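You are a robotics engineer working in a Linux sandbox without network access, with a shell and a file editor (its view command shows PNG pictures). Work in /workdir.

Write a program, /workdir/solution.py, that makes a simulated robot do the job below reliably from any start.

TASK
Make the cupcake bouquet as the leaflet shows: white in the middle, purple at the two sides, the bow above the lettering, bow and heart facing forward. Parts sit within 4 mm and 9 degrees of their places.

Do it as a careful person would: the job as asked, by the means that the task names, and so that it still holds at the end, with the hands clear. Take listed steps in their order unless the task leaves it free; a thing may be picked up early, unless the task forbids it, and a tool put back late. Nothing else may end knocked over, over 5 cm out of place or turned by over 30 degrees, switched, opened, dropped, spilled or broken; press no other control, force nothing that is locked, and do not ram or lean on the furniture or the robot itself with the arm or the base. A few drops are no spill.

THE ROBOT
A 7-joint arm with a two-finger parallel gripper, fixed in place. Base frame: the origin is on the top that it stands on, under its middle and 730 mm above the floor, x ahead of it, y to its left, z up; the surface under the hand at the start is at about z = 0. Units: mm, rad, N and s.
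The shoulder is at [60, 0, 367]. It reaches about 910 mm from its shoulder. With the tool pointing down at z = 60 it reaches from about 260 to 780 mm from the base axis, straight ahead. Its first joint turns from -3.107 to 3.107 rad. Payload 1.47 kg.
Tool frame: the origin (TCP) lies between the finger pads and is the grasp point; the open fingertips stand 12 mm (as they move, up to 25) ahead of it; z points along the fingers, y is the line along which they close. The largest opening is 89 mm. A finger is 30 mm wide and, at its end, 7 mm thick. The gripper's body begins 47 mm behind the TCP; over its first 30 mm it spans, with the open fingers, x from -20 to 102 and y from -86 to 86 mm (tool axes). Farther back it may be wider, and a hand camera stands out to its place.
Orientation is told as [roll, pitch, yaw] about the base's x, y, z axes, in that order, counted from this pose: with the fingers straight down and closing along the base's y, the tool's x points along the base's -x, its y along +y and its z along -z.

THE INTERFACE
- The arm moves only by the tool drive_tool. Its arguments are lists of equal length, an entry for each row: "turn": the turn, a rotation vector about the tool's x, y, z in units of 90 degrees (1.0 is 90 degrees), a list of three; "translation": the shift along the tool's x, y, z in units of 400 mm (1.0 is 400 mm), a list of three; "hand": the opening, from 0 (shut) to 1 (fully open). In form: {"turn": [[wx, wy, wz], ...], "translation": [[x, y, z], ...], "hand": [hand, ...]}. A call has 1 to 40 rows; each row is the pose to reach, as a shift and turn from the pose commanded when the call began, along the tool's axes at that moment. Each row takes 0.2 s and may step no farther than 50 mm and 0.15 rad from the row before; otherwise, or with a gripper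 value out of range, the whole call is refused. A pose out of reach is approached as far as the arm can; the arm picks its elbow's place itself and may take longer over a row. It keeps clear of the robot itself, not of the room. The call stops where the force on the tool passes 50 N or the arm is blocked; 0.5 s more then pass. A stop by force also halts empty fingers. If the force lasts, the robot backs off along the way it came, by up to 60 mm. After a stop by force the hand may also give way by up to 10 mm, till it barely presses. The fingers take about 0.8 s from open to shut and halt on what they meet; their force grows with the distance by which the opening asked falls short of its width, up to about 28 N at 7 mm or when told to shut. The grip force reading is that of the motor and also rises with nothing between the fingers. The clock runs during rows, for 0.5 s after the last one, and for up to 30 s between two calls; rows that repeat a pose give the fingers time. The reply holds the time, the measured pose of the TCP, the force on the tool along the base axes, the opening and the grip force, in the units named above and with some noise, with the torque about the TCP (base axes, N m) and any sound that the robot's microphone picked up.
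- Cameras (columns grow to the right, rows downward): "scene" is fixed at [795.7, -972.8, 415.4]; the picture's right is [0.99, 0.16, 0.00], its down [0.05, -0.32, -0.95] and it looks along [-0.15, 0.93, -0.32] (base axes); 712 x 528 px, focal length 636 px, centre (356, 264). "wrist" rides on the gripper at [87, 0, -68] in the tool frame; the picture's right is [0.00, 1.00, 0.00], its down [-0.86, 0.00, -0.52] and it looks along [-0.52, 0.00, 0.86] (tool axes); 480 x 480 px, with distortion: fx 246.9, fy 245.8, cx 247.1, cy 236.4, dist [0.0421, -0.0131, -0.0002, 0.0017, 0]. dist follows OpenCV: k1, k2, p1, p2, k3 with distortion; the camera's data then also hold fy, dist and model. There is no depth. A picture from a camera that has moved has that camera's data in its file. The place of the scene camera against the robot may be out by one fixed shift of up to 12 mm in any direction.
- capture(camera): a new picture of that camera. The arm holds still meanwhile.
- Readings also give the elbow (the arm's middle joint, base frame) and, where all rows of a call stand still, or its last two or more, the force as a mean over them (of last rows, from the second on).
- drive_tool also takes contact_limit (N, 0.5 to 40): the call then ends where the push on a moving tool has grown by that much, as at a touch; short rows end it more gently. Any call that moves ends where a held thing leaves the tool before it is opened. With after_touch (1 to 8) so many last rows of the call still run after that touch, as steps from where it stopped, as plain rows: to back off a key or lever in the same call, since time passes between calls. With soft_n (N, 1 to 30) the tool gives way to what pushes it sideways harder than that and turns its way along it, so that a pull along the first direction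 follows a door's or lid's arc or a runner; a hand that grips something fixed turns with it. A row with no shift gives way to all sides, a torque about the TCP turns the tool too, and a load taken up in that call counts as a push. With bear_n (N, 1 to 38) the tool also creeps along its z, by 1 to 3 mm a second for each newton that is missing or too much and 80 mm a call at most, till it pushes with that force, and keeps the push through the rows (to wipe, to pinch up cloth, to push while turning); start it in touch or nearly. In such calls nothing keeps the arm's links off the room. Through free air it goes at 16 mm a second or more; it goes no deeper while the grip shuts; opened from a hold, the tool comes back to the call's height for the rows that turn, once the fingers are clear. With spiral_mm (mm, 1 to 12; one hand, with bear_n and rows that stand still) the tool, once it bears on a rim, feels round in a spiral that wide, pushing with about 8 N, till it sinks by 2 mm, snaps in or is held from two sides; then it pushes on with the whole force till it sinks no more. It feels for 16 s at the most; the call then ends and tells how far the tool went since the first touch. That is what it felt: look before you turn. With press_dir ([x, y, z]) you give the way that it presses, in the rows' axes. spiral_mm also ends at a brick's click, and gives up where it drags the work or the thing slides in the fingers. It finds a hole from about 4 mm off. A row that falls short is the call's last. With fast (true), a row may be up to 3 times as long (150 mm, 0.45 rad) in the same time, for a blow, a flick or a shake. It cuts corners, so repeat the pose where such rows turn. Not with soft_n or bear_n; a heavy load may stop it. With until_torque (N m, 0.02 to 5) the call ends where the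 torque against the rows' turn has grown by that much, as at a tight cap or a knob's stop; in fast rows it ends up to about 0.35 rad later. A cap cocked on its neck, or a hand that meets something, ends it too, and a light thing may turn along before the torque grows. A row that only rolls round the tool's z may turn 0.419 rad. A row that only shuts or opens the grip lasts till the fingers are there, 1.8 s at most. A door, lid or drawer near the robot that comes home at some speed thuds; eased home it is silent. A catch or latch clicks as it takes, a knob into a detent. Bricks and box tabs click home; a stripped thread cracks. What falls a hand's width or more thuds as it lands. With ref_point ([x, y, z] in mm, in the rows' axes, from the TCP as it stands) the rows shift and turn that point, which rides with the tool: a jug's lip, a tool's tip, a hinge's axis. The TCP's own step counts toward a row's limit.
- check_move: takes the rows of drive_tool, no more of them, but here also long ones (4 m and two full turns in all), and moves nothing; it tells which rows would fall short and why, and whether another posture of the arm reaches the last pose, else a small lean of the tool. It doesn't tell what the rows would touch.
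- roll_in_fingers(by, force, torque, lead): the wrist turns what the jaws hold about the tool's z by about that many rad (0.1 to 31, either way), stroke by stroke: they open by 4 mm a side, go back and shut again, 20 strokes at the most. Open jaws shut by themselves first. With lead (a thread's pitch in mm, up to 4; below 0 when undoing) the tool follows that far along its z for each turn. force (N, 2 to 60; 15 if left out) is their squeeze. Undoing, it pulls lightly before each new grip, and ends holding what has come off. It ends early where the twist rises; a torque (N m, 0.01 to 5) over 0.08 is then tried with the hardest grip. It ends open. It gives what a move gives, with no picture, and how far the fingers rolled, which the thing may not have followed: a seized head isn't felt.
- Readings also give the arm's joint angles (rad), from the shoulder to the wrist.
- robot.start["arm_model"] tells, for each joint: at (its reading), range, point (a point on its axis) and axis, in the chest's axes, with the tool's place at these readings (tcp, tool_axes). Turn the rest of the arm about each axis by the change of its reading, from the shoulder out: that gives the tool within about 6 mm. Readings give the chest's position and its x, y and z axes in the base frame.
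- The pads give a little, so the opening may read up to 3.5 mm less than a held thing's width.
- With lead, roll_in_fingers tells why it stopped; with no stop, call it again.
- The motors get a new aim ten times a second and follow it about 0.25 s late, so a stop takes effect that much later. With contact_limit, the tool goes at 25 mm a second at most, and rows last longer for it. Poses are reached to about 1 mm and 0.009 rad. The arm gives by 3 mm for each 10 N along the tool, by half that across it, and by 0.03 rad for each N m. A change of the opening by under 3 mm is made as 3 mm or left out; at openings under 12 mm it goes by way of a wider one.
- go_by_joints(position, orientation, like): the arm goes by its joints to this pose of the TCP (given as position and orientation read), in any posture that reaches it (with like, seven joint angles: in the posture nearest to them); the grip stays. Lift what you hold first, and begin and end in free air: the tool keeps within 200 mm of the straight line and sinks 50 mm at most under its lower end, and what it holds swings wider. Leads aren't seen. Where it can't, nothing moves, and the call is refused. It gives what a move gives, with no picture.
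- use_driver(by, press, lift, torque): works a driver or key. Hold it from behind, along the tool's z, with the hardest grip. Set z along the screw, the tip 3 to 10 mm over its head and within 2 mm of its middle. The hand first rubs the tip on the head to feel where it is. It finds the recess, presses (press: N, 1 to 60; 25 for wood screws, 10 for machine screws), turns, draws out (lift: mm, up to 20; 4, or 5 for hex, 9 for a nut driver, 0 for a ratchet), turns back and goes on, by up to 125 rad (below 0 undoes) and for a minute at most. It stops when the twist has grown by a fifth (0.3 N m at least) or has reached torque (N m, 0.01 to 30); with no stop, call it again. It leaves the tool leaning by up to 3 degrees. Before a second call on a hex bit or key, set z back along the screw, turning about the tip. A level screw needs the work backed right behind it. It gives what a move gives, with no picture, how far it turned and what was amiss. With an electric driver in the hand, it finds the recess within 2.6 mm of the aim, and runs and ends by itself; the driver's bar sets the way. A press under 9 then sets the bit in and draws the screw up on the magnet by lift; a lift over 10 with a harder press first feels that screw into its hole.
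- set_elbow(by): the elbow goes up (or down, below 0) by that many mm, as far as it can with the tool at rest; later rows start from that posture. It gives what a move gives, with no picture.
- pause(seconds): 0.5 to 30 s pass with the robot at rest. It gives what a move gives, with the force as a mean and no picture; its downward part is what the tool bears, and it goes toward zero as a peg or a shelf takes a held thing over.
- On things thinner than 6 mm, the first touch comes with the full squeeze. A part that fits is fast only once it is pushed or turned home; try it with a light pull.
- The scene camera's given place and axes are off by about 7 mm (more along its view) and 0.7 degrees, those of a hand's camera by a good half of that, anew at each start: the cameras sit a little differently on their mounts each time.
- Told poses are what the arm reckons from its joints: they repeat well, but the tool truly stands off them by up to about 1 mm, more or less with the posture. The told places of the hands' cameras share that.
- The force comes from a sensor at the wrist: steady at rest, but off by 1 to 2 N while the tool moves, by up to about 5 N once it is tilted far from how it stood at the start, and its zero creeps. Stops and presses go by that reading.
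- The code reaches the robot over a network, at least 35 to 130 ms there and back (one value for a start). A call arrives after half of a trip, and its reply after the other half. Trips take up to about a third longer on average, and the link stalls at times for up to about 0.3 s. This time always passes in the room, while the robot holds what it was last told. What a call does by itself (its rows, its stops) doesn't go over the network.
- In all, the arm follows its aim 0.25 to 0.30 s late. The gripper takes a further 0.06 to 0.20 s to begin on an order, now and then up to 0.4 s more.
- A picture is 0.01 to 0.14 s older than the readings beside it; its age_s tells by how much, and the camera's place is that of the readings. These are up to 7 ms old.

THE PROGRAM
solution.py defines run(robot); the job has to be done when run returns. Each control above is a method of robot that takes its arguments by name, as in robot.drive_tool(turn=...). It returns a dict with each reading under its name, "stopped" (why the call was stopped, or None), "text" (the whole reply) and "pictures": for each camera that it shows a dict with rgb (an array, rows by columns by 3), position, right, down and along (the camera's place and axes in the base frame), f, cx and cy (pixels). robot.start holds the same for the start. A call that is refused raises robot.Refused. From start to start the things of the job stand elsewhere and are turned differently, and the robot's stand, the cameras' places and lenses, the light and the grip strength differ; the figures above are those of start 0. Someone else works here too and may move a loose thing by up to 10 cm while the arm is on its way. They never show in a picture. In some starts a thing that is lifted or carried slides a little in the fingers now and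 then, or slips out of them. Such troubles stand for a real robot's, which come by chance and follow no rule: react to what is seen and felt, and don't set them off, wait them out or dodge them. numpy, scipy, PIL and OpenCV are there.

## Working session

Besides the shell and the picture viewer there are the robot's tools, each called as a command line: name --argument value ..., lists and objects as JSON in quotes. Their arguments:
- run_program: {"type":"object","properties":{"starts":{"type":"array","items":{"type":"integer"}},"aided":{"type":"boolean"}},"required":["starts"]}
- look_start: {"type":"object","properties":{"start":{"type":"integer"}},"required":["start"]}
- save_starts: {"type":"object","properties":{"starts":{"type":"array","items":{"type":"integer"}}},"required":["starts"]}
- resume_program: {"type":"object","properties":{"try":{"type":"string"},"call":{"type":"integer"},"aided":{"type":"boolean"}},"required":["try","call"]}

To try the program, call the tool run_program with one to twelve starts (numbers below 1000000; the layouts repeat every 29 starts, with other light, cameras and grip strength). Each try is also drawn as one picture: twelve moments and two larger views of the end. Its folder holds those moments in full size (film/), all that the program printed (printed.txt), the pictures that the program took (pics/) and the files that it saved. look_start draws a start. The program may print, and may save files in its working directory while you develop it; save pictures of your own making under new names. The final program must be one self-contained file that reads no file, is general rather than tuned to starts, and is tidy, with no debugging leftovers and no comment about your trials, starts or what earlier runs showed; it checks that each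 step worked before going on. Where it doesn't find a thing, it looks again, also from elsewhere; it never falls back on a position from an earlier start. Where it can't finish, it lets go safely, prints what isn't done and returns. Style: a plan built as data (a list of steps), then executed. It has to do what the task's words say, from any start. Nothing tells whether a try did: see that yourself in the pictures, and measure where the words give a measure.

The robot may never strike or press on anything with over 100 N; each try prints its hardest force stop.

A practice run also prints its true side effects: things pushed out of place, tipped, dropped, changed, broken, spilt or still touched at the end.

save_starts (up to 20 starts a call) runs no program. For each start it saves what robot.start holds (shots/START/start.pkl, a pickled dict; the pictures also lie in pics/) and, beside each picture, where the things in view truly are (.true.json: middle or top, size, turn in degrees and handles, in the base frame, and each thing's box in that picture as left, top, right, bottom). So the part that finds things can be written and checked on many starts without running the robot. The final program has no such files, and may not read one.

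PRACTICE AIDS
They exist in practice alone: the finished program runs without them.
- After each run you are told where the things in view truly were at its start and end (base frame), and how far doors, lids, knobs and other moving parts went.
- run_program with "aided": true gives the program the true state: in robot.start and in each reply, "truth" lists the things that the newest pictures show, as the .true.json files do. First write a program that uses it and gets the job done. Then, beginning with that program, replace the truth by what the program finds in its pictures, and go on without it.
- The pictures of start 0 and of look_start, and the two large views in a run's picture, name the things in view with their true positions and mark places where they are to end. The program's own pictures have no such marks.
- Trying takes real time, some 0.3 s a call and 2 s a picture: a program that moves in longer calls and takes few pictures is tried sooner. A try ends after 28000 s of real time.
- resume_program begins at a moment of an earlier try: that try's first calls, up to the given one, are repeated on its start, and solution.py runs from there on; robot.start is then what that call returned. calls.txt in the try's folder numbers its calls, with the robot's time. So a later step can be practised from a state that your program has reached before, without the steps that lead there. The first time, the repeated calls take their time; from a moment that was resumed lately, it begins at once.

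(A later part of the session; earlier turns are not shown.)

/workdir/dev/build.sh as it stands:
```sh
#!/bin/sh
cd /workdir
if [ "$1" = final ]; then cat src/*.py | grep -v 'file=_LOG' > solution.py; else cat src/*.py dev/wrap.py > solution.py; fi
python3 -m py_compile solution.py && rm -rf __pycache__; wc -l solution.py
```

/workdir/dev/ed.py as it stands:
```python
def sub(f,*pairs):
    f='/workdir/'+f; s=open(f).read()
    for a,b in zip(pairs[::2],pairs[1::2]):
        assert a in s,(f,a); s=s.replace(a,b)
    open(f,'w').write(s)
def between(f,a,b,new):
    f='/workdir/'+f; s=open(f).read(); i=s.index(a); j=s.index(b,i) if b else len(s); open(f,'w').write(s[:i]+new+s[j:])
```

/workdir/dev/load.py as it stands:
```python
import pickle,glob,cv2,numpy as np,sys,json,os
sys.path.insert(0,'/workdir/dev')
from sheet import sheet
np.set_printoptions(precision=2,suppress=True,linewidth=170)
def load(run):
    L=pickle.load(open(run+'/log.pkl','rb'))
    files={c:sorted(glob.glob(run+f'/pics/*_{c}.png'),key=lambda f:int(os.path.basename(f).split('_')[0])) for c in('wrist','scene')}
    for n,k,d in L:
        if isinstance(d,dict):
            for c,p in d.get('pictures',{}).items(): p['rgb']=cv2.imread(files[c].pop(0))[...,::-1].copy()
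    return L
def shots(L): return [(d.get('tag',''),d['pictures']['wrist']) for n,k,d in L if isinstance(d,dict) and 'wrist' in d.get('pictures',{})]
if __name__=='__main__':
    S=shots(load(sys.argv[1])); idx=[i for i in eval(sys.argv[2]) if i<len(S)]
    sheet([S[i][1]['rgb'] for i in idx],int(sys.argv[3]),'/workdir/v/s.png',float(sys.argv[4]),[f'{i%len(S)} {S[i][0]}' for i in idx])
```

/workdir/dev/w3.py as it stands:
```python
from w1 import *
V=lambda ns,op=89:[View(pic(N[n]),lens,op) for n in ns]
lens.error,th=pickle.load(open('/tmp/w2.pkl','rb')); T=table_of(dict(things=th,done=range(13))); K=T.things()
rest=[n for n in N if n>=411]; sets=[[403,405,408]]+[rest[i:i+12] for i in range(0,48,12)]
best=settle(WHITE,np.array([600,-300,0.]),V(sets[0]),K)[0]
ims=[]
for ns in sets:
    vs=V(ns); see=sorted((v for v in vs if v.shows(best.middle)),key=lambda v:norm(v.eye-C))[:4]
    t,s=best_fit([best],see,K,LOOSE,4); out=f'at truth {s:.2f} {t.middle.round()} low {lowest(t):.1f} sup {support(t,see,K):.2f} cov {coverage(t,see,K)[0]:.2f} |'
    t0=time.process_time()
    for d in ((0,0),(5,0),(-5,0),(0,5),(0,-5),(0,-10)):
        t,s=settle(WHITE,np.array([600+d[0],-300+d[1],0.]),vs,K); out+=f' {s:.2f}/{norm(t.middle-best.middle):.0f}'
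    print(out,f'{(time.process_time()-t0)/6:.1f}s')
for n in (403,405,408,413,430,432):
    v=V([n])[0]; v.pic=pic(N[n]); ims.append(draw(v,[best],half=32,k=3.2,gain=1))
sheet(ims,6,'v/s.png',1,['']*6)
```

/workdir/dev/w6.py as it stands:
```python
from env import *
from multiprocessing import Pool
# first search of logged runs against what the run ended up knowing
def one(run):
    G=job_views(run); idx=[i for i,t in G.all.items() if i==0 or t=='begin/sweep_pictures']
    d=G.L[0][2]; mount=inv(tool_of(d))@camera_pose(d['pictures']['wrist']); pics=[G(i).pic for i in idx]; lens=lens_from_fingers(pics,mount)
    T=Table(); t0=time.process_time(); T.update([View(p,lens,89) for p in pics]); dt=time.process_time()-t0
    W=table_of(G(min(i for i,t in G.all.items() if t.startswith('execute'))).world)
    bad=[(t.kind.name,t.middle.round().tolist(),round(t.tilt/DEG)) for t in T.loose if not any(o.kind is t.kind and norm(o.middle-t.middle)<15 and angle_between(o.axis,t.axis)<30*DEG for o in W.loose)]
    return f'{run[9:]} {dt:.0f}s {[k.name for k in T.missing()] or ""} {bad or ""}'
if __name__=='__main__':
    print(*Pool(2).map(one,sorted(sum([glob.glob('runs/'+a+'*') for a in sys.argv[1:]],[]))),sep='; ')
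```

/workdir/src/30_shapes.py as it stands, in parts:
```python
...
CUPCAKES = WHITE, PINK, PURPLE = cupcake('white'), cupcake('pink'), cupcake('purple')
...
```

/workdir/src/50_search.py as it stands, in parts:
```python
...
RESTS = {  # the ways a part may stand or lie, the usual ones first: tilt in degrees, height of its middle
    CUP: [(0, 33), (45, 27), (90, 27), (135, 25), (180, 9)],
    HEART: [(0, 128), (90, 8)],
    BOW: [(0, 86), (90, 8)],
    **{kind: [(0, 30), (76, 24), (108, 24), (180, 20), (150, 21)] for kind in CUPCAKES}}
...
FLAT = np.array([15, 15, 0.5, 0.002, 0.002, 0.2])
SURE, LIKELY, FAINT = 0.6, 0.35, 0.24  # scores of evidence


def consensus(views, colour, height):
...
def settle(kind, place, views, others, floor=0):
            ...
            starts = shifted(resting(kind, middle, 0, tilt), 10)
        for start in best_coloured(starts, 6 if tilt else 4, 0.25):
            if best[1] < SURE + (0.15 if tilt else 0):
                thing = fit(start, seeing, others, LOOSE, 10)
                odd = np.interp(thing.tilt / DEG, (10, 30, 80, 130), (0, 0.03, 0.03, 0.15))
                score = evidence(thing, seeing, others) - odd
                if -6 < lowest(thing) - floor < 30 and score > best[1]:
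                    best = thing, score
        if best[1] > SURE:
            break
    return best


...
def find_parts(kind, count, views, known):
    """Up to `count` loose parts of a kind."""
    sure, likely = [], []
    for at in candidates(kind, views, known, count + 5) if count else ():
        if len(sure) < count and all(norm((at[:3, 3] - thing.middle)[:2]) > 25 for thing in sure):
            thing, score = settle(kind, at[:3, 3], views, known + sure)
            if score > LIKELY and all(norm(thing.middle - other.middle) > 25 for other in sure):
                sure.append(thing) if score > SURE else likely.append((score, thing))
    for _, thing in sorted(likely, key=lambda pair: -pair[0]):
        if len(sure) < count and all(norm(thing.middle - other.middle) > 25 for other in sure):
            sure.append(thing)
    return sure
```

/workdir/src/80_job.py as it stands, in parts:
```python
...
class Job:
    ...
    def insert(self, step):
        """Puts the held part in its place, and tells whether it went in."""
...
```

```bash
cd /workdir && cat > dev/w7.py <<'E'
from w6 import *
import env
f=env.settle; R=[]
def s(kind,place,*a):
    t0=time.process_time(); r=f(kind,place,*a); R.append((kind.name,r[1],time.process_time()-t0)); return r
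env.settle=s
print(one('runs/'+sys.argv[1]))
for k in dict.fromkeys(r[0] for r in R): print(k,f'{sum(r[2] for r in R if r[0]==k):.0f}s',' '.join(f'{r[1]:.2f}/{r[2]:.0f}' for r in R if r[0]==k))
E
(timeout 280 python3 dev/w7.py 056_start100 & timeout 280 python3 dev/w7.py 056_start105; wait)
```

```text
start100 156s ['heart'] 
stem cup 5s 0.68/0 0.71/0 0.76/0 0.62/3 0.70/0 0.71/0 0.68/2
purple cupcake 33s 0.39/4 0.53/4 0.00/3 0.00/3 0.00/1 0.00/1 0.00/1 0.00/1 0.00/1 0.00/3 0.00/3 0.00/1 0.00/2 0.00/1 0.03/3 0.00/1
pink cupcake 72s 0.56/5 0.53/5 0.53/5 0.42/6 0.04/4 0.00/2 0.00/1 0.00/3 0.00/3 0.00/1 0.00/1 0.00/1 0.52/5 0.00/1 0.53/5 0.00/0 0.00/3 0.00/3 0.00/1 0.00/2 0.00/4 0.51/4 0.53/4 0.00/1 0.00/0
heart 3s 0.32/1 0.00/1 0.00/1
bow 12s 0.47/2 0.00/1 0.00/1 0.00/0 0.00/1 0.45/1 0.46/1 0.16/2 0.00/1
white cupcake 21s 0.42/2 0.00/0 0.00/1 0.00/1 0.00/1 0.00/0 0.00/1 0.06/5 0.03/1 0.04/1 0.09/2 0.02/1 0.41/1 0.00/1 0.00/1 0.00/1 0.00/1 0.00/0
start105 173s  
stem cup 30s 0.69/0 0.51/5 0.57/4 0.54/5 0.40/5 0.55/5 0.54/4 0.00/0 0.00/0 0.00/0 0.00/0 0.00/0
purple cupcake 51s 0.52/4 0.49/4 0.00/3 0.00/3 0.00/4 0.00/3 0.00/4 0.00/3 0.00/4 0.00/2 0.00/2 0.00/4 0.00/3 0.00/3 0.00/3 0.00/3
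pink cupcake 79s 0.56/5 0.61/0 0.53/4 0.57/5 0.07/5 0.00/1 0.00/3 0.08/6 0.00/4 0.00/3 0.03/6 0.00/3 0.00/4 0.00/1 0.00/3 0.00/3 0.00/4 0.00/3 0.05/5 0.00/3 0.03/5 0.00/4 0.61/0
heart 3s 0.46/1 0.00/1 0.03/1 0.00/1
bow 4s 0.48/2 0.00/0 0.09/1 0.47/1 0.00/0
white cupcake 0s 0.69/0
```

```bash
cd /workdir && grep -n "SURE" src/*.py | cut -c1-150; python3 - <<'E'
import sys; sys.path.insert(0,'dev')
from ed import *
sub('src/50_search.py',"# scores of evidence\n","# scores of evidence\nENOUGH = {kind: 0.48 if kind in CUPCAKES else SURE for kind in RESTS}  # the score that ends a search\n",
"        if best[1] > SURE:\n","        if best[1] > ENOUGH[kind]:\n",
"                sure.append(thing) if score > SURE else likely.append((score, thing))\n","                sure.append(thing) if score > ENOUGH[kind] else likely.append((score, thing))\n")
E
python3 dev/w3.py; nohup python3 dev/w6.py 055 056 > /tmp/w6.txt 2>&1 &
sleep 450; cat /tmp/w6.txt
```

```text
src/50_search.py:33:SURE, LIKELY, FAINT = 0.6, 0.35, 0.24  # scores of evidence
src/50_search.py:124:            if best[1] < SURE + (0.15 if tilt else 0):
src/50_search.py:130:        if best[1] > SURE:
src/50_search.py:183:        if best[1] > SURE:
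src/50_search.py:195:                sure.append(thing) if score > SURE else likely.append((score, thing))
src/80_job.py:43:    if max(score for _, score in fits) < SURE:
at truth 0.48 [ 606. -286.   24.] low -0.3 sup 0.69 cov 0.69 | 0.45/0 0.44/0 0.45/0 0.44/0 0.45/1 0.45/1 4.0s
at truth 0.53 [ 606. -287.   24.] low 0.4 sup 0.69 cov 0.77 | 0.50/1 0.51/3 0.51/3 0.50/3 0.50/3 0.48/2 2.6s
at truth 0.51 [ 607. -287.   24.] low -0.4 sup 0.70 cov 0.73 | 0.46/0 0.47/1 0.46/0 0.46/0 0.47/0 0.48/1 4.5s
at truth 0.52 [ 607. -287.   23.] low -1.1 sup 0.68 cov 0.76 | 0.49/1 0.49/3 0.49/3 0.49/1 0.49/1 0.46/2 2.3s
at truth 0.53 [ 606. -286.   24.] low -0.2 sup 0.72 cov 0.74 | 0.49/1 0.49/0 0.48/1 0.48/1 0.49/1 0.50/0 1.6s
multiprocessing.pool.RemoteTraceback: 
"""
Traceback (most recent call last):
  File "/workdir/dev/w6.py", line 7, in one
    T=Table(); t0=time.process_time(); T.update([View(p,lens,89) for p in pics]); dt=time.process_time()-t0
                                       ~~~~~~~~^^^^^^^^^^^^^^^^^^^^^^^^^^^^^^^^^
  File "/workdir/src/55_plan.py", line 81, in update
    self.update_pot(views)
    ~~~~~~~~~~~~~~~^^^^^^^
  File "/workdir/src/55_plan.py", line 118, in update_pot
    found = find_fixture(POT, views, self.around_pot(), self.bouquet())
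  File "/workdir/src/50_search.py", line 184, in find_fixture
    if best[1] > ENOUGH[kind]:
                 ~~~~~~^^^^^^
KeyError: <env.Kind object at 0x7f892ea1ecf0>
"""

The above exception was the direct cause of the following exception:

Traceback (most recent call last):
  File "/workdir/dev/w6.py", line 12, in <module>
    print(*Pool(2).map(one,sorted(sum([glob.glob('runs/'+a+'*') for a in sys.argv[1:]],[]))),sep='; ')
           ~~~~~~~~~~~^^^^^^^^^^^^^^^^^^^^^^^^^^^^^^^^^^^^^^^^^^^^^^^^^^^^^^^^^^^^^^^^^^^^^^
KeyError: <env.Kind object at 0x7f892e2fb110>
```

```bash
cd /workdir && pgrep -fa "dev/w6" ; sed -n 184p src/50_search.py && sed -i '184s/ENOUGH\[kind\]/SURE/' src/50_search.py && grep -n "ENOUGH" src/*.py | cut -c1-140; (python3 dev/w6.py 055 056 > /tmp/w6.txt 2>&1 &) ; for i in $(seq 56); do sleep 10; [ -s /tmp/w6.txt ] && break; done; cat /tmp/w6.txt | tail -5 | cut -c1-2500
```

```text
        if best[1] > ENOUGH[kind]:
src/50_search.py:34:ENOUGH = {kind: 0.48 if kind in CUPCAKES else SURE for kind in RESTS}  # the score that ends a search
src/50_search.py:131:        if best[1] > ENOUGH[kind]:
src/50_search.py:196:                sure.append(thing) if score > ENOUGH[kind] else likely.append((score, thing))
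start145 19s  ; start149 18s  ; start151 53s  ; start152 8s  ; start156 67s  ; start159 56s  ; start166 13s  ; start167 34s  ; start171 119s ['pink cupcake'] ; start180 38s  ; start100 149s ['heart'] ; start101 35s  ; start102 70s  ; start103 39s  ; start104 10s  ; start105 58s  ; start106 17s  ; start95 32s  ; start96 23s  ; start97 15s  ; start98 17s  ; start99 78s  
```

```bash
cd /workdir && dev/build.sh final && awk 'length($0)>120 {print FNR": "$0}' solution.py; dev/build.sh
```

```text
1914 solution.py
1982 solution.py
```

run_program --starts '[114,141,142,143,144,146,147,148,150,153,154,155]'

```text
start 114: the program ran to its end; ended at 689 s after 482 calls; force stops 0; side effects: none; picture: runs/058_start114/film.png
truly, at the start (base frame, mm): bouquet pot middle [455.0, -124.0, 59.0], turned 148.0 degrees; green stem cup middle [169.0, -4.0, 19.0], turned -71.0 degrees; green stem cup middle [297.0, 215.0, 29.0], turned -58.0 degrees; green stem cup middle [360.0, 254.0, 29.0], turned -58.0 degrees; green stem cup middle [248.0, 44.0, 19.0], turned 40.0 degrees; green stem cup middle [333.0, 4.0, 19.0], turned -37.0 degrees; green stem cup middle [492.0, 142.0, 15.0], turned -157.0 degrees; green stem cup middle [397.0, 195.0, 29.0], turned -58.0 degrees; white rose cupcake middle [595.0, -325.0, 28.0], turned -131.0 degrees; purple rose cupcake middle [697.0, -316.0, 28.0], turned -84.0 degrees; pink rose cupcake middle [543.0, -279.0, 28.0], turned -37.0 degrees; pink rose cupcake middle [701.0, -417.0, 28.0], turned 10.0 degrees; purple rose cupcake middle [663.0, -140.0, 24.0], turned 128.0 degrees; pink rose cupcake middle [648.0, -371.0, 28.0], turned 104.0 degrees; pink rose cupcake middle [763.0, -177.0, 24.0], turned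 27.0 degrees; pink bow pick middle [323.0, 314.0, 55.0], turned -58.0 degrees
truly, at the end (base frame, mm): bouquet pot middle [455.0, -124.0, 59.0], turned 148.0 degrees; green stem cup middle [453.0, -126.0, 117.0], turned -88.0 degrees; green stem cup middle [510.0, -161.0, 99.0], turned -92.0 degrees; green stem cup middle [451.0, -193.0, 99.0], turned -75.0 degrees; green stem cup middle [455.0, -60.0, 99.0], turned 22.0 degrees; green stem cup middle [396.0, -92.0, 99.0], turned -26.0 degrees; green stem cup middle [511.0, -95.0, 99.0], turned -99.0 degrees; green stem cup middle [395.0, -158.0, 99.0], turned -87.0 degrees; white rose cupcake middle [453.0, -126.0, 145.0], turned -116.0 degrees; purple rose cupcake middle [385.0, -85.0, 124.0], turned -162.0 degrees; pink rose cupcake middle [451.0, -206.0, 124.0], turned -58.0 degrees; pink rose cupcake middle [456.0, -46.0, 124.0], turned 98.0 degrees; purple rose cupcake middle [521.0, -169.0, 124.0], turned 102.0 degrees; pink rose cupcake middle [383.0, -165.0, 124.0], turned -62.0 degrees; pink rose cupcake middle [523.0, -88.0, 124.0], turned 73.0 degrees; pink bow pick middle [503.0, -43.0, 112.0], turned 149.0 degrees

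start 141: the program ran to its end; ended at 678 s after 458 calls; force stops 0; side effects: none; picture: runs/058_start141/film.png
truly, at the start (base frame, mm): bouquet pot middle [297.0, -334.0, 59.0], turned -179.0 degrees; green stem cup middle [284.0, 151.0, 27.0], turned -6.0 degrees; green stem cup middle [196.0, 68.0, 19.0], turned 2.0 degrees; green stem cup middle [396.0, 27.0, 29.0], turned -79.0 degrees; green stem cup middle [110.0, -159.0, 19.0], turned 45.0 degrees; green stem cup middle [194.0, -172.0, 19.0], turned -3.0 degrees; green stem cup middle [458.0, -253.0, 19.0], turned 76.0 degrees; green stem cup middle [409.0, -42.0, 29.0], turned -79.0 degrees; white rose cupcake middle [208.0, -537.0, 28.0], turned 169.0 degrees; purple rose cupcake middle [384.0, -603.0, 24.0], turned -96.0 degrees; pink rose cupcake middle [221.0, -469.0, 28.0], turned -97.0 degrees; pink rose cupcake middle [217.0, -730.0, 26.0], turned 79.0 degrees; purple rose cupcake middle [383.0, -520.0, 24.0], turned -90.0 degrees; pink rose cupcake middle [194.0, -606.0, 28.0], turned 44.0 degrees; pink rose cupcake middle [280.0, -552.0, 28.0], turned 91.0 degrees; pink bow pick middle [383.0, 96.0, 55.0], turned -79.0 degrees
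truly, at the end (base frame, mm): bouquet pot middle [297.0, -334.0, 59.0], turned -179.0 degrees; green stem cup middle [363.0, -336.0, 99.0], turned -139.0 degrees; green stem cup middle [297.0, -337.0, 117.0], turned -72.0 degrees; green stem cup middle [331.0, -394.0, 99.0], turned 8.0 degrees; green stem cup middle [263.0, -280.0, 99.0], turned 149.0 degrees; green stem cup middle [329.0, -279.0, 99.0], turned -72.0 degrees; green stem cup middle [230.0, -338.0, 99.0], turned 38.0 degrees; green stem cup middle [265.0, -395.0, 99.0], turned -56.0 degrees; white rose cupcake middle [298.0, -338.0, 145.0], turned 170.0 degrees; purple rose cupcake middle [376.0, -335.0, 124.0], turned -25.0 degrees; pink rose cupcake middle [339.0, -405.0, 124.0], turned -58.0 degrees; pink rose cupcake middle [256.0, -268.0, 124.0], turned -72.0 degrees; purple rose cupcake middle [217.0, -340.0, 124.0], turned -64.0 degrees; pink rose cupcake middle [258.0, -408.0, 124.0], turned 13.0 degrees; pink rose cupcake middle [335.0, -268.0, 124.0], turned 107.0 degrees; pink bow pick middle [295.0, -240.0, 112.0], turned -179.0 degrees

start 142: the program ran to its end; ended at 687 s after 472 calls; force stops 0; side effects: none; picture: runs/058_start142/film.png
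truly, at the start (base frame, mm): bouquet pot middle [330.0, 131.0, 59.0], turned -39.0 degrees; green stem cup middle [554.0, 430.0, 19.0], turned -167.0 degrees; green stem cup middle [662.0, 304.0, 29.0], turned -152.0 degrees; green stem cup middle [696.0, 239.0, 29.0], turned -152.0 degrees; green stem cup middle [464.0, 318.0, 19.0], turned -33.0 degrees; green stem cup middle [508.0, 123.0, 19.0], turned 42.0 degrees; green stem cup middle [572.0, 173.0, 29.0], turned -152.0 degrees; green stem cup middle [634.0, 206.0, 29.0], turned -152.0 degrees; white rose cupcake middle [227.0, -123.0, 28.0], turned 137.0 degrees; purple rose cupcake middle [212.0, -269.0, 28.0], turned 172.0 degrees; pink rose cupcake middle [275.0, -72.0, 28.0], turned -129.0 degrees; pink rose cupcake middle [131.0, -225.0, 28.0], turned -82.0 degrees; purple rose cupcake middle [402.0, -27.0, 24.0], turned 89.0 degrees; pink rose cupcake middle [179.0, -174.0, 28.0], turned 12.0 degrees; pink rose cupcake middle [385.0, -137.0, 26.0], turned 169.0 degrees; pink bow pick middle [758.0, 271.0, 55.0], turned -152.0 degrees
truly, at the end (base frame, mm): bouquet pot middle [330.0, 131.0, 59.0], turned -39.0 degrees; green stem cup middle [383.0, 92.0, 99.0], turned 109.0 degrees; green stem cup middle [270.0, 110.0, 99.0], turned 167.0 degrees; green stem cup middle [332.0, 134.0, 117.0], turned -40.0 degrees; green stem cup middle [394.0, 157.0, 99.0], turned 0.0 degrees; green stem cup middle [321.0, 68.0, 99.0], turned 6.0 degrees; green stem cup middle [280.0, 176.0, 99.0], turned -129.0 degrees; green stem cup middle [342.0, 199.0, 99.0], turned -166.0 degrees; white rose cupcake middle [333.0, 134.0, 145.0], turned -175.0 degrees; purple rose cupcake middle [269.0, 184.0, 124.0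], turned -87.0 degrees; pink rose cupcake middle [257.0, 106.0, 124.0], turned -94.0 degrees; pink rose cupcake middle [406.0, 162.0, 124.0], turned -24.0 degrees; purple rose cupcake middle [394.0, 83.0, 124.0], turned 94.0 degrees; pink rose cupcake middle [319.0, 55.0, 124.0], turned 116.0 degrees; pink rose cupcake middle [345.0, 213.0, 124.0], turned -54.0 degrees; pink bow pick middle [271.0, 58.0, 112.0], turned -38.0 degrees

start 143: the program ran to its end; ended at 779 s after 526 calls; force stops 0; side effects: none; picture: runs/058_start143/film.png
truly, at the start (base frame, mm): bouquet pot middle [455.0, -124.0, 59.0], turned 148.0 degrees; green stem cup middle [169.0, -4.0, 19.0], turned -71.0 degrees; green stem cup middle [297.0, 215.0, 29.0], turned -58.0 degrees; green stem cup middle [360.0, 254.0, 29.0], turned -58.0 degrees; green stem cup middle [248.0, 44.0, 19.0], turned 40.0 degrees; green stem cup middle [333.0, 4.0, 19.0], turned -37.0 degrees; green stem cup middle [492.0, 142.0, 15.0], turned -157.0 degrees; green stem cup middle [397.0, 195.0, 29.0], turned -58.0 degrees; white rose cupcake middle [595.0, -325.0, 28.0], turned -131.0 degrees; purple rose cupcake middle [697.0, -316.0, 28.0], turned -84.0 degrees; pink rose cupcake middle [543.0, -279.0, 28.0], turned -37.0 degrees; pink rose cupcake middle [701.0, -417.0, 28.0], turned 10.0 degrees; purple rose cupcake middle [663.0, -140.0, 24.0], turned 128.0 degrees; pink rose cupcake middle [648.0, -371.0, 28.0], turned 104.0 degrees; pink rose cupcake middle [763.0, -177.0, 24.0], turned 27.0 degrees; pink bow pick middle [323.0, 314.0, 55.0], turned -58.0 degrees
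truly, at the end (base frame, mm): bouquet pot middle [455.0, -124.0, 59.0], turned 148.0 degrees; green stem cup middle [453.0, -126.0, 117.0], turned -71.0 degrees; green stem cup middle [510.0, -161.0, 99.0], turned -96.0 degrees; green stem cup middle [451.0, -193.0, 99.0], turned -75.0 degrees; green stem cup middle [455.0, -60.0, 99.0], turned 11.0 degrees; green stem cup middle [397.0, -91.0, 99.0], turned -2.0 degrees; green stem cup middle [511.0, -95.0, 99.0], turned 149.0 degrees; green stem cup middle [395.0, -158.0, 99.0], turned -88.0 degrees; white rose cupcake middle [454.0, -126.0, 145.0], turned -131.0 degrees; purple rose cupcake middle [385.0, -84.0, 124.0], turned 42.0 degrees; pink rose cupcake middle [451.0, -206.0, 124.0], turned -70.0 degrees; pink rose cupcake middle [455.0, -46.0, 124.0], turned 120.0 degrees; purple rose cupcake middle [521.0, -169.0, 124.0], turned 130.0 degrees; pink rose cupcake middle [383.0, -165.0, 124.0], turned -165.0 degrees; pink rose cupcake middle [523.0, -88.0, 124.0], turned 73.0 degrees; pink bow pick middle [504.0, -44.0, 112.0], turned 148.0 degrees

start 144: the program ran to its end; ended at 631 s after 454 calls; force stops 0; side effects: none; picture: runs/058_start144/film.png
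truly, at the start (base frame, mm): bouquet pot middle [440.0, 197.0, 59.0], turned -1.0 degrees; green stem cup middle [321.0, 643.0, 27.0], turned 22.0 degrees; green stem cup middle [116.0, 371.0, 19.0], turned 173.0 degrees; green stem cup middle [390.0, 530.0, 29.0], turned -82.0 degrees; green stem cup middle [326.0, 451.0, 29.0], turned -82.0 degrees; green stem cup middle [201.0, 214.0, 19.0], turned -147.0 degrees; green stem cup middle [409.0, 392.0, 29.0], turned -82.0 degrees; green stem cup middle [400.0, 461.0, 29.0], turned -82.0 degrees; white rose cupcake middle [181.0, -57.0, 28.0], turned -169.0 degrees; purple rose cupcake middle [499.0, -147.0, 24.0], turned 149.0 degrees; pink rose cupcake middle [168.0, 12.0, 28.0], turned -75.0 degrees; pink rose cupcake middle [208.0, -194.0, 28.0], turned -28.0 degrees; purple rose cupcake middle [441.0, 43.0, 24.0], turned -48.0 degrees; pink rose cupcake middle [194.0, -125.0, 28.0], turned 66.0 degrees; pink rose cupcake middle [266.0, -86.0, 28.0], turned 178.0 degrees; pink bow pick middle [381.0, 600.0, 55.0], turned -82.0 degrees
truly, at the end (base frame, mm): bouquet pot middle [440.0, 197.0, 59.0], turned -1.0 degrees; green stem cup middle [440.0, 200.0, 117.0], turned -162.0 degrees; green stem cup middle [406.0, 143.0, 99.0], turned 88.0 degrees; green stem cup middle [507.0, 198.0, 99.0], turned -124.0 degrees; green stem cup middle [374.0, 201.0, 99.0], turned -142.0 degrees; green stem cup middle [472.0, 142.0, 99.0], turned -151.0 degrees; green stem cup middle [475.0, 257.0, 99.0], turned -45.0 degrees; green stem cup middle [409.0, 258.0, 99.0], turned -68.0 degrees; white rose cupcake middle [440.0, 200.0, 145.0], turned 105.0 degrees; purple rose cupcake middle [520.0, 198.0, 124.0], turned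 144.0 degrees; pink rose cupcake middle [479.0, 129.0, 124.0], turned -13.0 degrees; pink rose cupcake middle [482.0, 268.0, 124.0], turned 44.0 degrees; purple rose cupcake middle [361.0, 201.0, 124.0], turned 31.0 degrees; pink rose cupcake middle [399.0, 132.0, 124.0], turned 106.0 degrees; pink rose cupcake middle [403.0, 270.0, 124.0], turned -137.0 degrees; pink bow pick middle [438.0, 103.0, 112.0], turned -1.0 degrees

start 146: the program ran to its end; ended at 597 s after 435 calls; force stops 0; side effects: none; picture: runs/058_start146/film.png
truly, at the start (base frame, mm): bouquet pot middle [382.0, -24.0, 59.0], turned -45.0 degrees; green stem cup middle [573.0, 358.0, 19.0], turned -8.0 degrees; green stem cup middle [421.0, 176.0, 19.0], turned 39.0 degrees; green stem cup middle [633.0, 131.0, 29.0], turned -135.0 degrees; green stem cup middle [531.0, 134.0, 29.0], turned -135.0 degrees; green stem cup middle [482.0, 84.0, 29.0], turned -135.0 degrees; green stem cup middle [604.0, -50.0, 19.0], turned -116.0 degrees; green stem cup middle [583.0, 81.0, 29.0], turned -135.0 degrees; white rose cupcake middle [135.0, -184.0, 28.0], turned 151.0 degrees; purple rose cupcake middle [160.0, -315.0, 28.0], turned -8.0 degrees; pink rose cupcake middle [169.0, -123.0, 28.0], turned -115.0 degrees; pink rose cupcake middle [67.0, -307.0, 28.0], turned -68.0 degrees; purple rose cupcake middle [430.0, -259.0, 24.0], turned -61.0 degrees; pink rose cupcake middle [101.0, -246.0, 28.0], turned 26.0 degrees; pink rose cupcake middle [200.0, -220.0, 28.0], turned 73.0 degrees; pink bow pick middle [682.0, 180.0, 55.0], turned -135.0 degrees
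truly, at the end (base frame, mm): bouquet pot middle [382.0, -24.0, 59.0], turned -45.0 degrees; green stem cup middle [448.0, -5.0, 99.0], turned 40.0 degrees; green stem cup middle [337.0, 25.0, 99.0], turned 51.0 degrees; green stem cup middle [384.0, -22.0, 117.0], turned -106.0 degrees; green stem cup middle [320.0, -39.0, 99.0], turned -142.0 degrees; green stem cup middle [431.0, -69.0, 99.0], turned 173.0 degrees; green stem cup middle [401.0, 42.0, 99.0], turned 14.0 degrees; green stem cup middle [367.0, -86.0, 99.0], turned 166.0 degrees; white rose cupcake middle [386.0, -21.0, 145.0], turned -120.0 degrees; purple rose cupcake middle [327.0, 34.0, 124.0], turned 72.0 degrees; pink rose cupcake middle [364.0, -99.0, 124.0], turned -136.0 degrees; pink rose cupcake middle [405.0, 55.0, 124.0], turned 21.0 degrees; purple rose cupcake middle [441.0, -78.0, 124.0], turned -48.0 degrees; pink rose cupcake middle [307.0, -42.0, 124.0], turned 91.0 degrees; pink rose cupcake middle [461.0, -1.0, 124.0], turned 88.0 degrees; pink bow pick middle [315.0, -90.0, 112.0], turned -45.0 degrees

start 147: the program ran to its end; ended at 638 s after 435 calls; force stops 0; side effects: none; picture: runs/058_start147/film.png
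truly, at the start (base frame, mm): bouquet pot middle [382.0, -235.0, 59.0], turned 3.0 degrees; green stem cup middle [830.0, -281.0, 27.0], turned -180.0 degrees; green stem cup middle [720.0, -234.0, 20.0], turned -59.0 degrees; green stem cup middle [562.0, -514.0, 19.0], turned -9.0 degrees; green stem cup middle [637.0, -256.0, 29.0], turned 174.0 degrees; green stem cup middle [536.0, -207.0, 19.0], turned -38.0 degrees; green stem cup middle [560.0, -322.0, 29.0], turned 174.0 degrees; green stem cup middle [569.0, -435.0, 19.0], turned 156.0 degrees; white rose cupcake middle [125.0, -209.0, 28.0], turned 112.0 degrees; purple rose cupcake middle [28.0, -427.0, 24.0], turned -106.0 degrees; pink rose cupcake middle [190.0, -183.0, 28.0], turned -154.0 degrees; pink rose cupcake middle [-5.0, -262.0, 28.0], turned -107.0 degrees; purple rose cupcake middle [218.0, -251.0, 28.0], turned -60.0 degrees; pink rose cupcake middle [60.0, -236.0, 28.0], turned -13.0 degrees; pink rose cupcake middle [153.0, -278.0, 28.0], turned 34.0 degrees; pink bow pick middle [769.0, -344.0, 55.0], turned 174.0 degrees
truly, at the end (base frame, mm): bouquet pot middle [382.0, -235.0, 59.0], turned 3.0 degrees; green stem cup middle [382.0, -232.0, 117.0], turned 82.0 degrees; green stem cup middle [418.0, -287.0, 99.0], turned -130.0 degrees; green stem cup middle [352.0, -291.0, 99.0], turned -22.0 degrees; green stem cup middle [315.0, -235.0, 99.0], turned 69.0 degrees; green stem cup middle [448.0, -228.0, 99.0], turned -23.0 degrees; green stem cup middle [346.0, -176.0, 99.0], turned -148.0 degrees; green stem cup middle [412.0, -172.0, 99.0], turned -173.0 degrees; white rose cupcake middle [382.0, -233.0, 145.0], turned 179.0 degrees; purple rose cupcake middle [302.0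, -236.0, 124.0], turned -82.0 degrees; pink rose cupcake middle [425.0, -298.0, 124.0], turned -40.0 degrees; pink rose cupcake middle [418.0, -160.0, 124.0], turned -7.0 degrees; purple rose cupcake middle [461.0, -227.0, 124.0], turned -22.0 degrees; pink rose cupcake middle [345.0, -303.0, 124.0], turned 85.0 degrees; pink rose cupcake middle [338.0, -164.0, 124.0], turned 106.0 degrees; pink bow pick middle [386.0, -328.0, 112.0], turned 3.0 degrees

start 148: the program ran to its end; ended at 659 s after 463 calls; force stops 0; side effects: none; picture: runs/058_start148/film.png
truly, at the start (base frame, mm): bouquet pot middle [346.0, 301.0, 59.0], turned -90.0 degrees; green stem cup middle [136.0, 638.0, 19.0], turned -1.0 degrees; green stem cup middle [293.0, 607.0, 29.0], turned -93.0 degrees; green stem cup middle [367.0, 604.0, 29.0], turned -93.0 degrees; green stem cup middle [103.0, 475.0, 19.0], turned 70.0 degrees; green stem cup middle [186.0, 359.0, 19.0], turned -68.0 degrees; green stem cup middle [416.0, 456.0, 16.0], turned 137.0 degrees; green stem cup middle [363.0, 534.0, 29.0], turned -93.0 degrees; white rose cupcake middle [244.0, 52.0, 28.0], turned 175.0 degrees; purple rose cupcake middle [339.0, -56.0, 28.0], turned -139.0 degrees; pink rose cupcake middle [250.0, 121.0, 28.0], turned -91.0 degrees; pink rose cupcake middle [232.0, -88.0, 28.0], turned -44.0 degrees; purple rose cupcake middle [372.0, 145.0, 27.0], turned 95.0 degrees; pink rose cupcake middle [238.0, -18.0, 28.0], turned 50.0 degrees; pink rose cupcake middle [317.0, 46.0, 28.0], turned 97.0 degrees; pink bow pick middle [370.0, 674.0, 55.0], turned -93.0 degrees
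truly, at the end (base frame, mm): bouquet pot middle [346.0, 301.0, 59.0], turned -90.0 degrees; green stem cup middle [349.0, 302.0, 117.0], turned -14.0 degrees; green stem cup middle [349.0, 368.0, 99.0], turned -123.0 degrees; green stem cup middle [292.0, 334.0, 99.0], turned -92.0 degrees; green stem cup middle [407.0, 335.0, 99.0], turned 45.0 degrees; green stem cup middle [350.0, 235.0, 99.0], turned -88.0 degrees; green stem cup middle [292.0, 268.0, 99.0], turned 70.0 degrees; green stem cup middle [407.0, 269.0, 99.0], turned -111.0 degrees; white rose cupcake middle [350.0, 303.0, 145.0], turned -153.0 degrees; purple rose cupcake middle [350.0, 221.0, 124.0], turned -71.0 degrees; pink rose cupcake middle [419.0, 262.0, 124.0], turned -136.0 degrees; pink rose cupcake middle [280.0, 341.0, 124.0], turned 73.0 degrees; purple rose cupcake middle [349.0, 382.0, 124.0], turned -167.0 degrees; pink rose cupcake middle [281.0, 261.0, 124.0], turned 126.0 degrees; pink rose cupcake middle [418.0, 342.0, 124.0], turned -173.0 degrees; pink bow pick middle [252.0, 301.0, 112.0], turned -89.0 degrees

start 150: the program ran to its end; ended at 589 s after 397 calls; force stops 0; side effects: none; picture: runs/058_start150/film.png
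truly, at the start (base frame, mm): bouquet pot middle [356.0, -272.0, 59.0], turned -176.0 degrees; green stem cup middle [710.0, -181.0, 29.0], turned -180.0 degrees; green stem cup middle [640.0, -181.0, 29.0], turned -180.0 degrees; green stem cup middle [531.0, -426.0, 19.0], turned -64.0 degrees; green stem cup middle [570.0, -181.0, 29.0], turned -180.0 degrees; green stem cup middle [475.0, -62.0, 19.0], turned -159.0 degrees; green stem cup middle [473.0, -238.0, 20.0], turned -105.0 degrees; green stem cup middle [570.0, -255.0, 29.0], turned -180.0 degrees; white rose cupcake middle [101.0, -250.0, 28.0], turned 115.0 degrees; purple rose cupcake middle [69.0, -347.0, 28.0], turned 162.0 degrees; pink rose cupcake middle [344.0, -114.0, 24.0], turned 72.0 degrees; pink rose cupcake middle [-26.0, -309.0, 28.0], turned -104.0 degrees; purple rose cupcake middle [196.0, -288.0, 28.0], turned -57.0 degrees; pink rose cupcake middle [38.0, -280.0, 28.0], turned -10.0 degrees; pink rose cupcake middle [132.0, -317.0, 28.0], turned 37.0 degrees; pink bow pick middle [710.0, -255.0, 55.0], turned -180.0 degrees
truly, at the end (base frame, mm): bouquet pot middle [356.0, -272.0, 59.0], turned -176.0 degrees; green stem cup middle [356.0, -275.0, 117.0], turned 93.0 degrees; green stem cup middle [393.0, -331.0, 99.0], turned -174.0 degrees; green stem cup middle [326.0, -335.0, 99.0], turned -62.0 degrees; green stem cup middle [385.0, -216.0, 99.0], turned 160.0 degrees; green stem cup middle [319.0, -220.0, 99.0], turned -130.0 degrees; green stem cup middle [290.0, -279.0, 99.0], turned -133.0 degrees; green stem cup middle [422.0, -271.0, 99.0], turned 151.0 degrees; white rose cupcake middle [356.0, -275.0, 145.0], turned -177.0 degrees; purple rose cupcake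 middle [436.0, -271.0, 124.0], turned -81.0 degrees; pink rose cupcake middle [312.0, -208.0, 124.0], turned 7.0 degrees; pink rose cupcake middle [320.0, -347.0, 124.0], turned -7.0 degrees; purple rose cupcake middle [276.0, -280.0, 124.0], turned -8.0 degrees; pink rose cupcake middle [391.0, -204.0, 124.0], turned 102.0 degrees; pink rose cupcake middle [400.0, -342.0, 124.0], turned 113.0 degrees; pink bow pick middle [710.0, -255.0, 55.0], turned 180.0 degrees
Stopped because no heart can be gripped. Not done: heart (back), bow (front).

start 153: the program ran to its end; ended at 368 s after 223 calls; force stops 0; side effects: none; picture: runs/058_start153/film.png
truly, at the start (base frame, mm): bouquet pot middle [403.0, 106.0, 59.0], turned 82.0 degrees; green stem cup middle [307.0, 569.0, 27.0], turned -34.0 degrees; green stem cup middle [98.0, 359.0, 19.0], turned 149.0 degrees; green stem cup middle [404.0, 443.0, 29.0], turned -83.0 degrees; green stem cup middle [339.0, 365.0, 29.0], turned -83.0 degrees; green stem cup middle [250.0, 180.0, 19.0], turned -118.0 degrees; green stem cup middle [420.0, 304.0, 29.0], turned -83.0 degrees; green stem cup middle [412.0, 374.0, 29.0], turned -83.0 degrees; white rose cupcake middle [183.0, -107.0, 28.0], turned 179.0 degrees; purple rose cupcake middle [509.0, -223.0, 24.0], turned 129.0 degrees; pink rose cupcake middle [184.0, -37.0, 28.0], turned -87.0 degrees; pink rose cupcake middle [181.0, -247.0, 28.0], turned -40.0 degrees; purple rose cupcake middle [258.0, -38.0, 28.0], turned 7.0 degrees; pink rose cupcake middle [182.0, -177.0, 28.0], turned 54.0 degrees; pink rose cupcake middle [438.0, -84.0, 24.0], turned 175.0 degrees; pink bow pick middle [395.0, 513.0, 55.0], turned -83.0 degrees
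truly, at the end (base frame, mm): bouquet pot middle [403.0, 106.0, 59.0], turned 82.0 degrees; green stem cup middle [409.0, 172.0, 99.0], turned -43.0 degrees; green stem cup middle [452.0, 66.0, 99.0], turned 178.0 degrees; green stem cup middle [339.0, 81.0, 99.0], turned -102.0 degrees; green stem cup middle [461.0, 131.0, 99.0], turned -37.0 degrees; green stem cup middle [348.0, 147.0, 99.0], turned -131.0 degrees; green stem cup middle [391.0, 41.0, 99.0], turned 150.0 degrees; white rose cupcake middle [183.0, -107.0, 28.0], turned 179.0 degrees; purple rose cupcake middle [509.0, -223.0, 24.0], turned 129.0 degrees; pink rose cupcake middle [184.0, -37.0, 28.0], turned -87.0 degrees; pink rose cupcake middle [181.0, -247.0, 28.0], turned -40.0 degrees; purple rose cupcake middle [258.0, -38.0, 28.0], turned 7.0 degrees; pink rose cupcake middle [182.0, -177.0, 28.0], turned 54.0 degrees; pink rose cupcake middle [438.0, -84.0, 24.0], turned 175.0 degrees; pink bow pick middle [395.0, 513.0, 55.0], turned -83.0 degrees; red heart pick middle [387.0, 587.0, 76.0], turned -83.0 degrees
Stopped because no stem cup can be gripped. Not done: stem cup (middle), purple cupcake (left), purple cupcake (right), pink cupcake (back left), pink cupcake (back right), pink cupcake (front left), pink cupcake (front right), white cupcake (middle), heart (back), bow (front).

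start 154: the program ran to its end; ended at 592 s after 428 calls; force stops 0; side effects: none; picture: runs/058_start154/film.png
truly, at the start (base frame, mm): bouquet pot middle [459.0, -31.0, 59.0], turned 37.0 degrees; green stem cup middle [664.0, 306.0, 29.0], turned -137.0 degrees; green stem cup middle [612.0, 258.0, 29.0], turned -137.0 degrees; green stem cup middle [793.0, 21.0, 19.0], turned 86.0 degrees; green stem cup middle [561.0, 210.0, 29.0], turned -137.0 degrees; green stem cup middle [510.0, 162.0, 29.0], turned -137.0 degrees; green stem cup middle [560.0, 108.0, 29.0], turned -137.0 degrees; green stem cup middle [641.0, 47.0, 19.0], turned -127.0 degrees; white rose cupcake middle [232.0, -147.0, 28.0], turned 140.0 degrees; purple rose cupcake middle [355.0, -421.0, 24.0], turned -42.0 degrees; pink rose cupcake middle [277.0, -93.0, 28.0], turned -126.0 degrees; pink rose cupcake middle [143.0, -255.0, 28.0], turned -79.0 degrees; purple rose cupcake middle [350.0, -126.0, 28.0], turned 61.0 degrees; pink rose cupcake middle [187.0, -201.0, 28.0], turned 15.0 degrees; pink rose cupcake middle [438.0, -236.0, 24.0], turned -106.0 degrees; pink bow pick middle [714.0, 251.0, 55.0], turned -137.0 degrees
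truly, at the end (base frame, mm): bouquet pot middle [539.0, -53.0, 59.0], turned 37.0 degrees; green stem cup middle [537.0, -50.0, 117.0], turned 96.0 degrees; green stem cup middle [528.0, 16.0, 99.0], turned -173.0 degrees; green stem cup middle [598.0, -76.0, 99.0], turned 135.0 degrees; green stem cup middle [475.0, -25.0, 99.0], turned -137.0 degrees; green stem cup middle [484.0, -90.0, 99.0], turned -128.0 degrees; green stem cup middle [545.0, -116.0, 99.0], turned 161.0 degrees; green stem cup middle [590.0, -10.0, 99.0], turned 176.0 degrees; white rose cupcake middle [537.0, -49.0, 145.0], turned -179.0 degrees; purple rose cupcake middle [600.0, -3.0, 124.0], turned 32.0 degrees; pink rose cupcake middle [610.0, -81.0, 124.0], turned -76.0 degrees; pink rose cupcake middle [526.0, 29.0, 124.0], turned 25.0 degrees; purple rose cupcake middle [473.0, -98.0, 124.0], turned 80.0 degrees; pink rose cupcake middle [547.0, -130.0, 124.0], turned 115.0 degrees; pink rose cupcake middle [463.0, -20.0, 124.0], turned -27.0 degrees; pink bow pick middle [595.0, -127.0, 112.0], turned -143.0 degrees

start 155: the program ran to its end; ended at 612 s after 432 calls; force stops 0; side effects: none; picture: runs/058_start155/film.png
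truly, at the start (base frame, mm): bouquet pot middle [466.0, -189.0, 59.0], turned 176.0 degrees; green stem cup middle [701.0, -86.0, 19.0], turned 19.0 degrees; green stem cup middle [740.0, -181.0, 29.0], turned -180.0 degrees; green stem cup middle [740.0, -255.0, 29.0], turned -180.0 degrees; green stem cup middle [670.0, -181.0, 29.0], turned -180.0 degrees; green stem cup middle [600.0, -181.0, 29.0], turned -180.0 degrees; green stem cup middle [600.0, -255.0, 29.0], turned -180.0 degrees; green stem cup middle [559.0, -353.0, 19.0], turned 117.0 degrees; white rose cupcake middle [194.0, -248.0, 28.0], turned 63.0 degrees; purple rose cupcake middle [98.0, -283.0, 28.0], turned 110.0 degrees; pink rose cupcake middle [376.0, -43.0, 24.0], turned 7.0 degrees; pink rose cupcake middle [69.0, -185.0, 28.0], turned -156.0 degrees; purple rose cupcake middle [222.0, -346.0, 28.0], turned -109.0 degrees; pink rose cupcake middle [131.0, -217.0, 28.0], turned -62.0 degrees; pink rose cupcake middle [160.0, -314.0, 28.0], turned -15.0 degrees; pink bow pick middle [810.0, -255.0, 55.0], turned -180.0 degrees
truly, at the end (base frame, mm): bouquet pot middle [466.0, -190.0, 59.0], turned 176.0 degrees; green stem cup middle [503.0, -138.0, 99.0], turned -15.0 degrees; green stem cup middle [437.0, -133.0, 99.0], turned 80.0 degrees; green stem cup middle [466.0, -193.0, 117.0], turned -138.0 degrees; green stem cup middle [532.0, -197.0, 99.0], turned -149.0 degrees; green stem cup middle [429.0, -248.0, 99.0], turned 133.0 degrees; green stem cup middle [400.0, -188.0, 99.0], turned 176.0 degrees; green stem cup middle [495.0, -252.0, 99.0], turned 156.0 degrees; white rose cupcake middle [467.0, -193.0, 145.0], turned 78.0 degrees; purple rose cupcake middle [386.0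, -188.0, 124.0], turned 73.0 degrees; pink rose cupcake middle [421.0, -259.0, 124.0], turned -63.0 degrees; pink rose cupcake middle [431.0, -120.0, 124.0], turned -52.0 degrees; purple rose cupcake middle [546.0, -198.0, 124.0], turned -78.0 degrees; pink rose cupcake middle [511.0, -126.0, 124.0], turned -32.0 degrees; pink rose cupcake middle [501.0, -264.0, 124.0], turned 85.0 degrees; pink bow pick middle [472.0, -96.0, 112.0], turned 176.0 degrees
```

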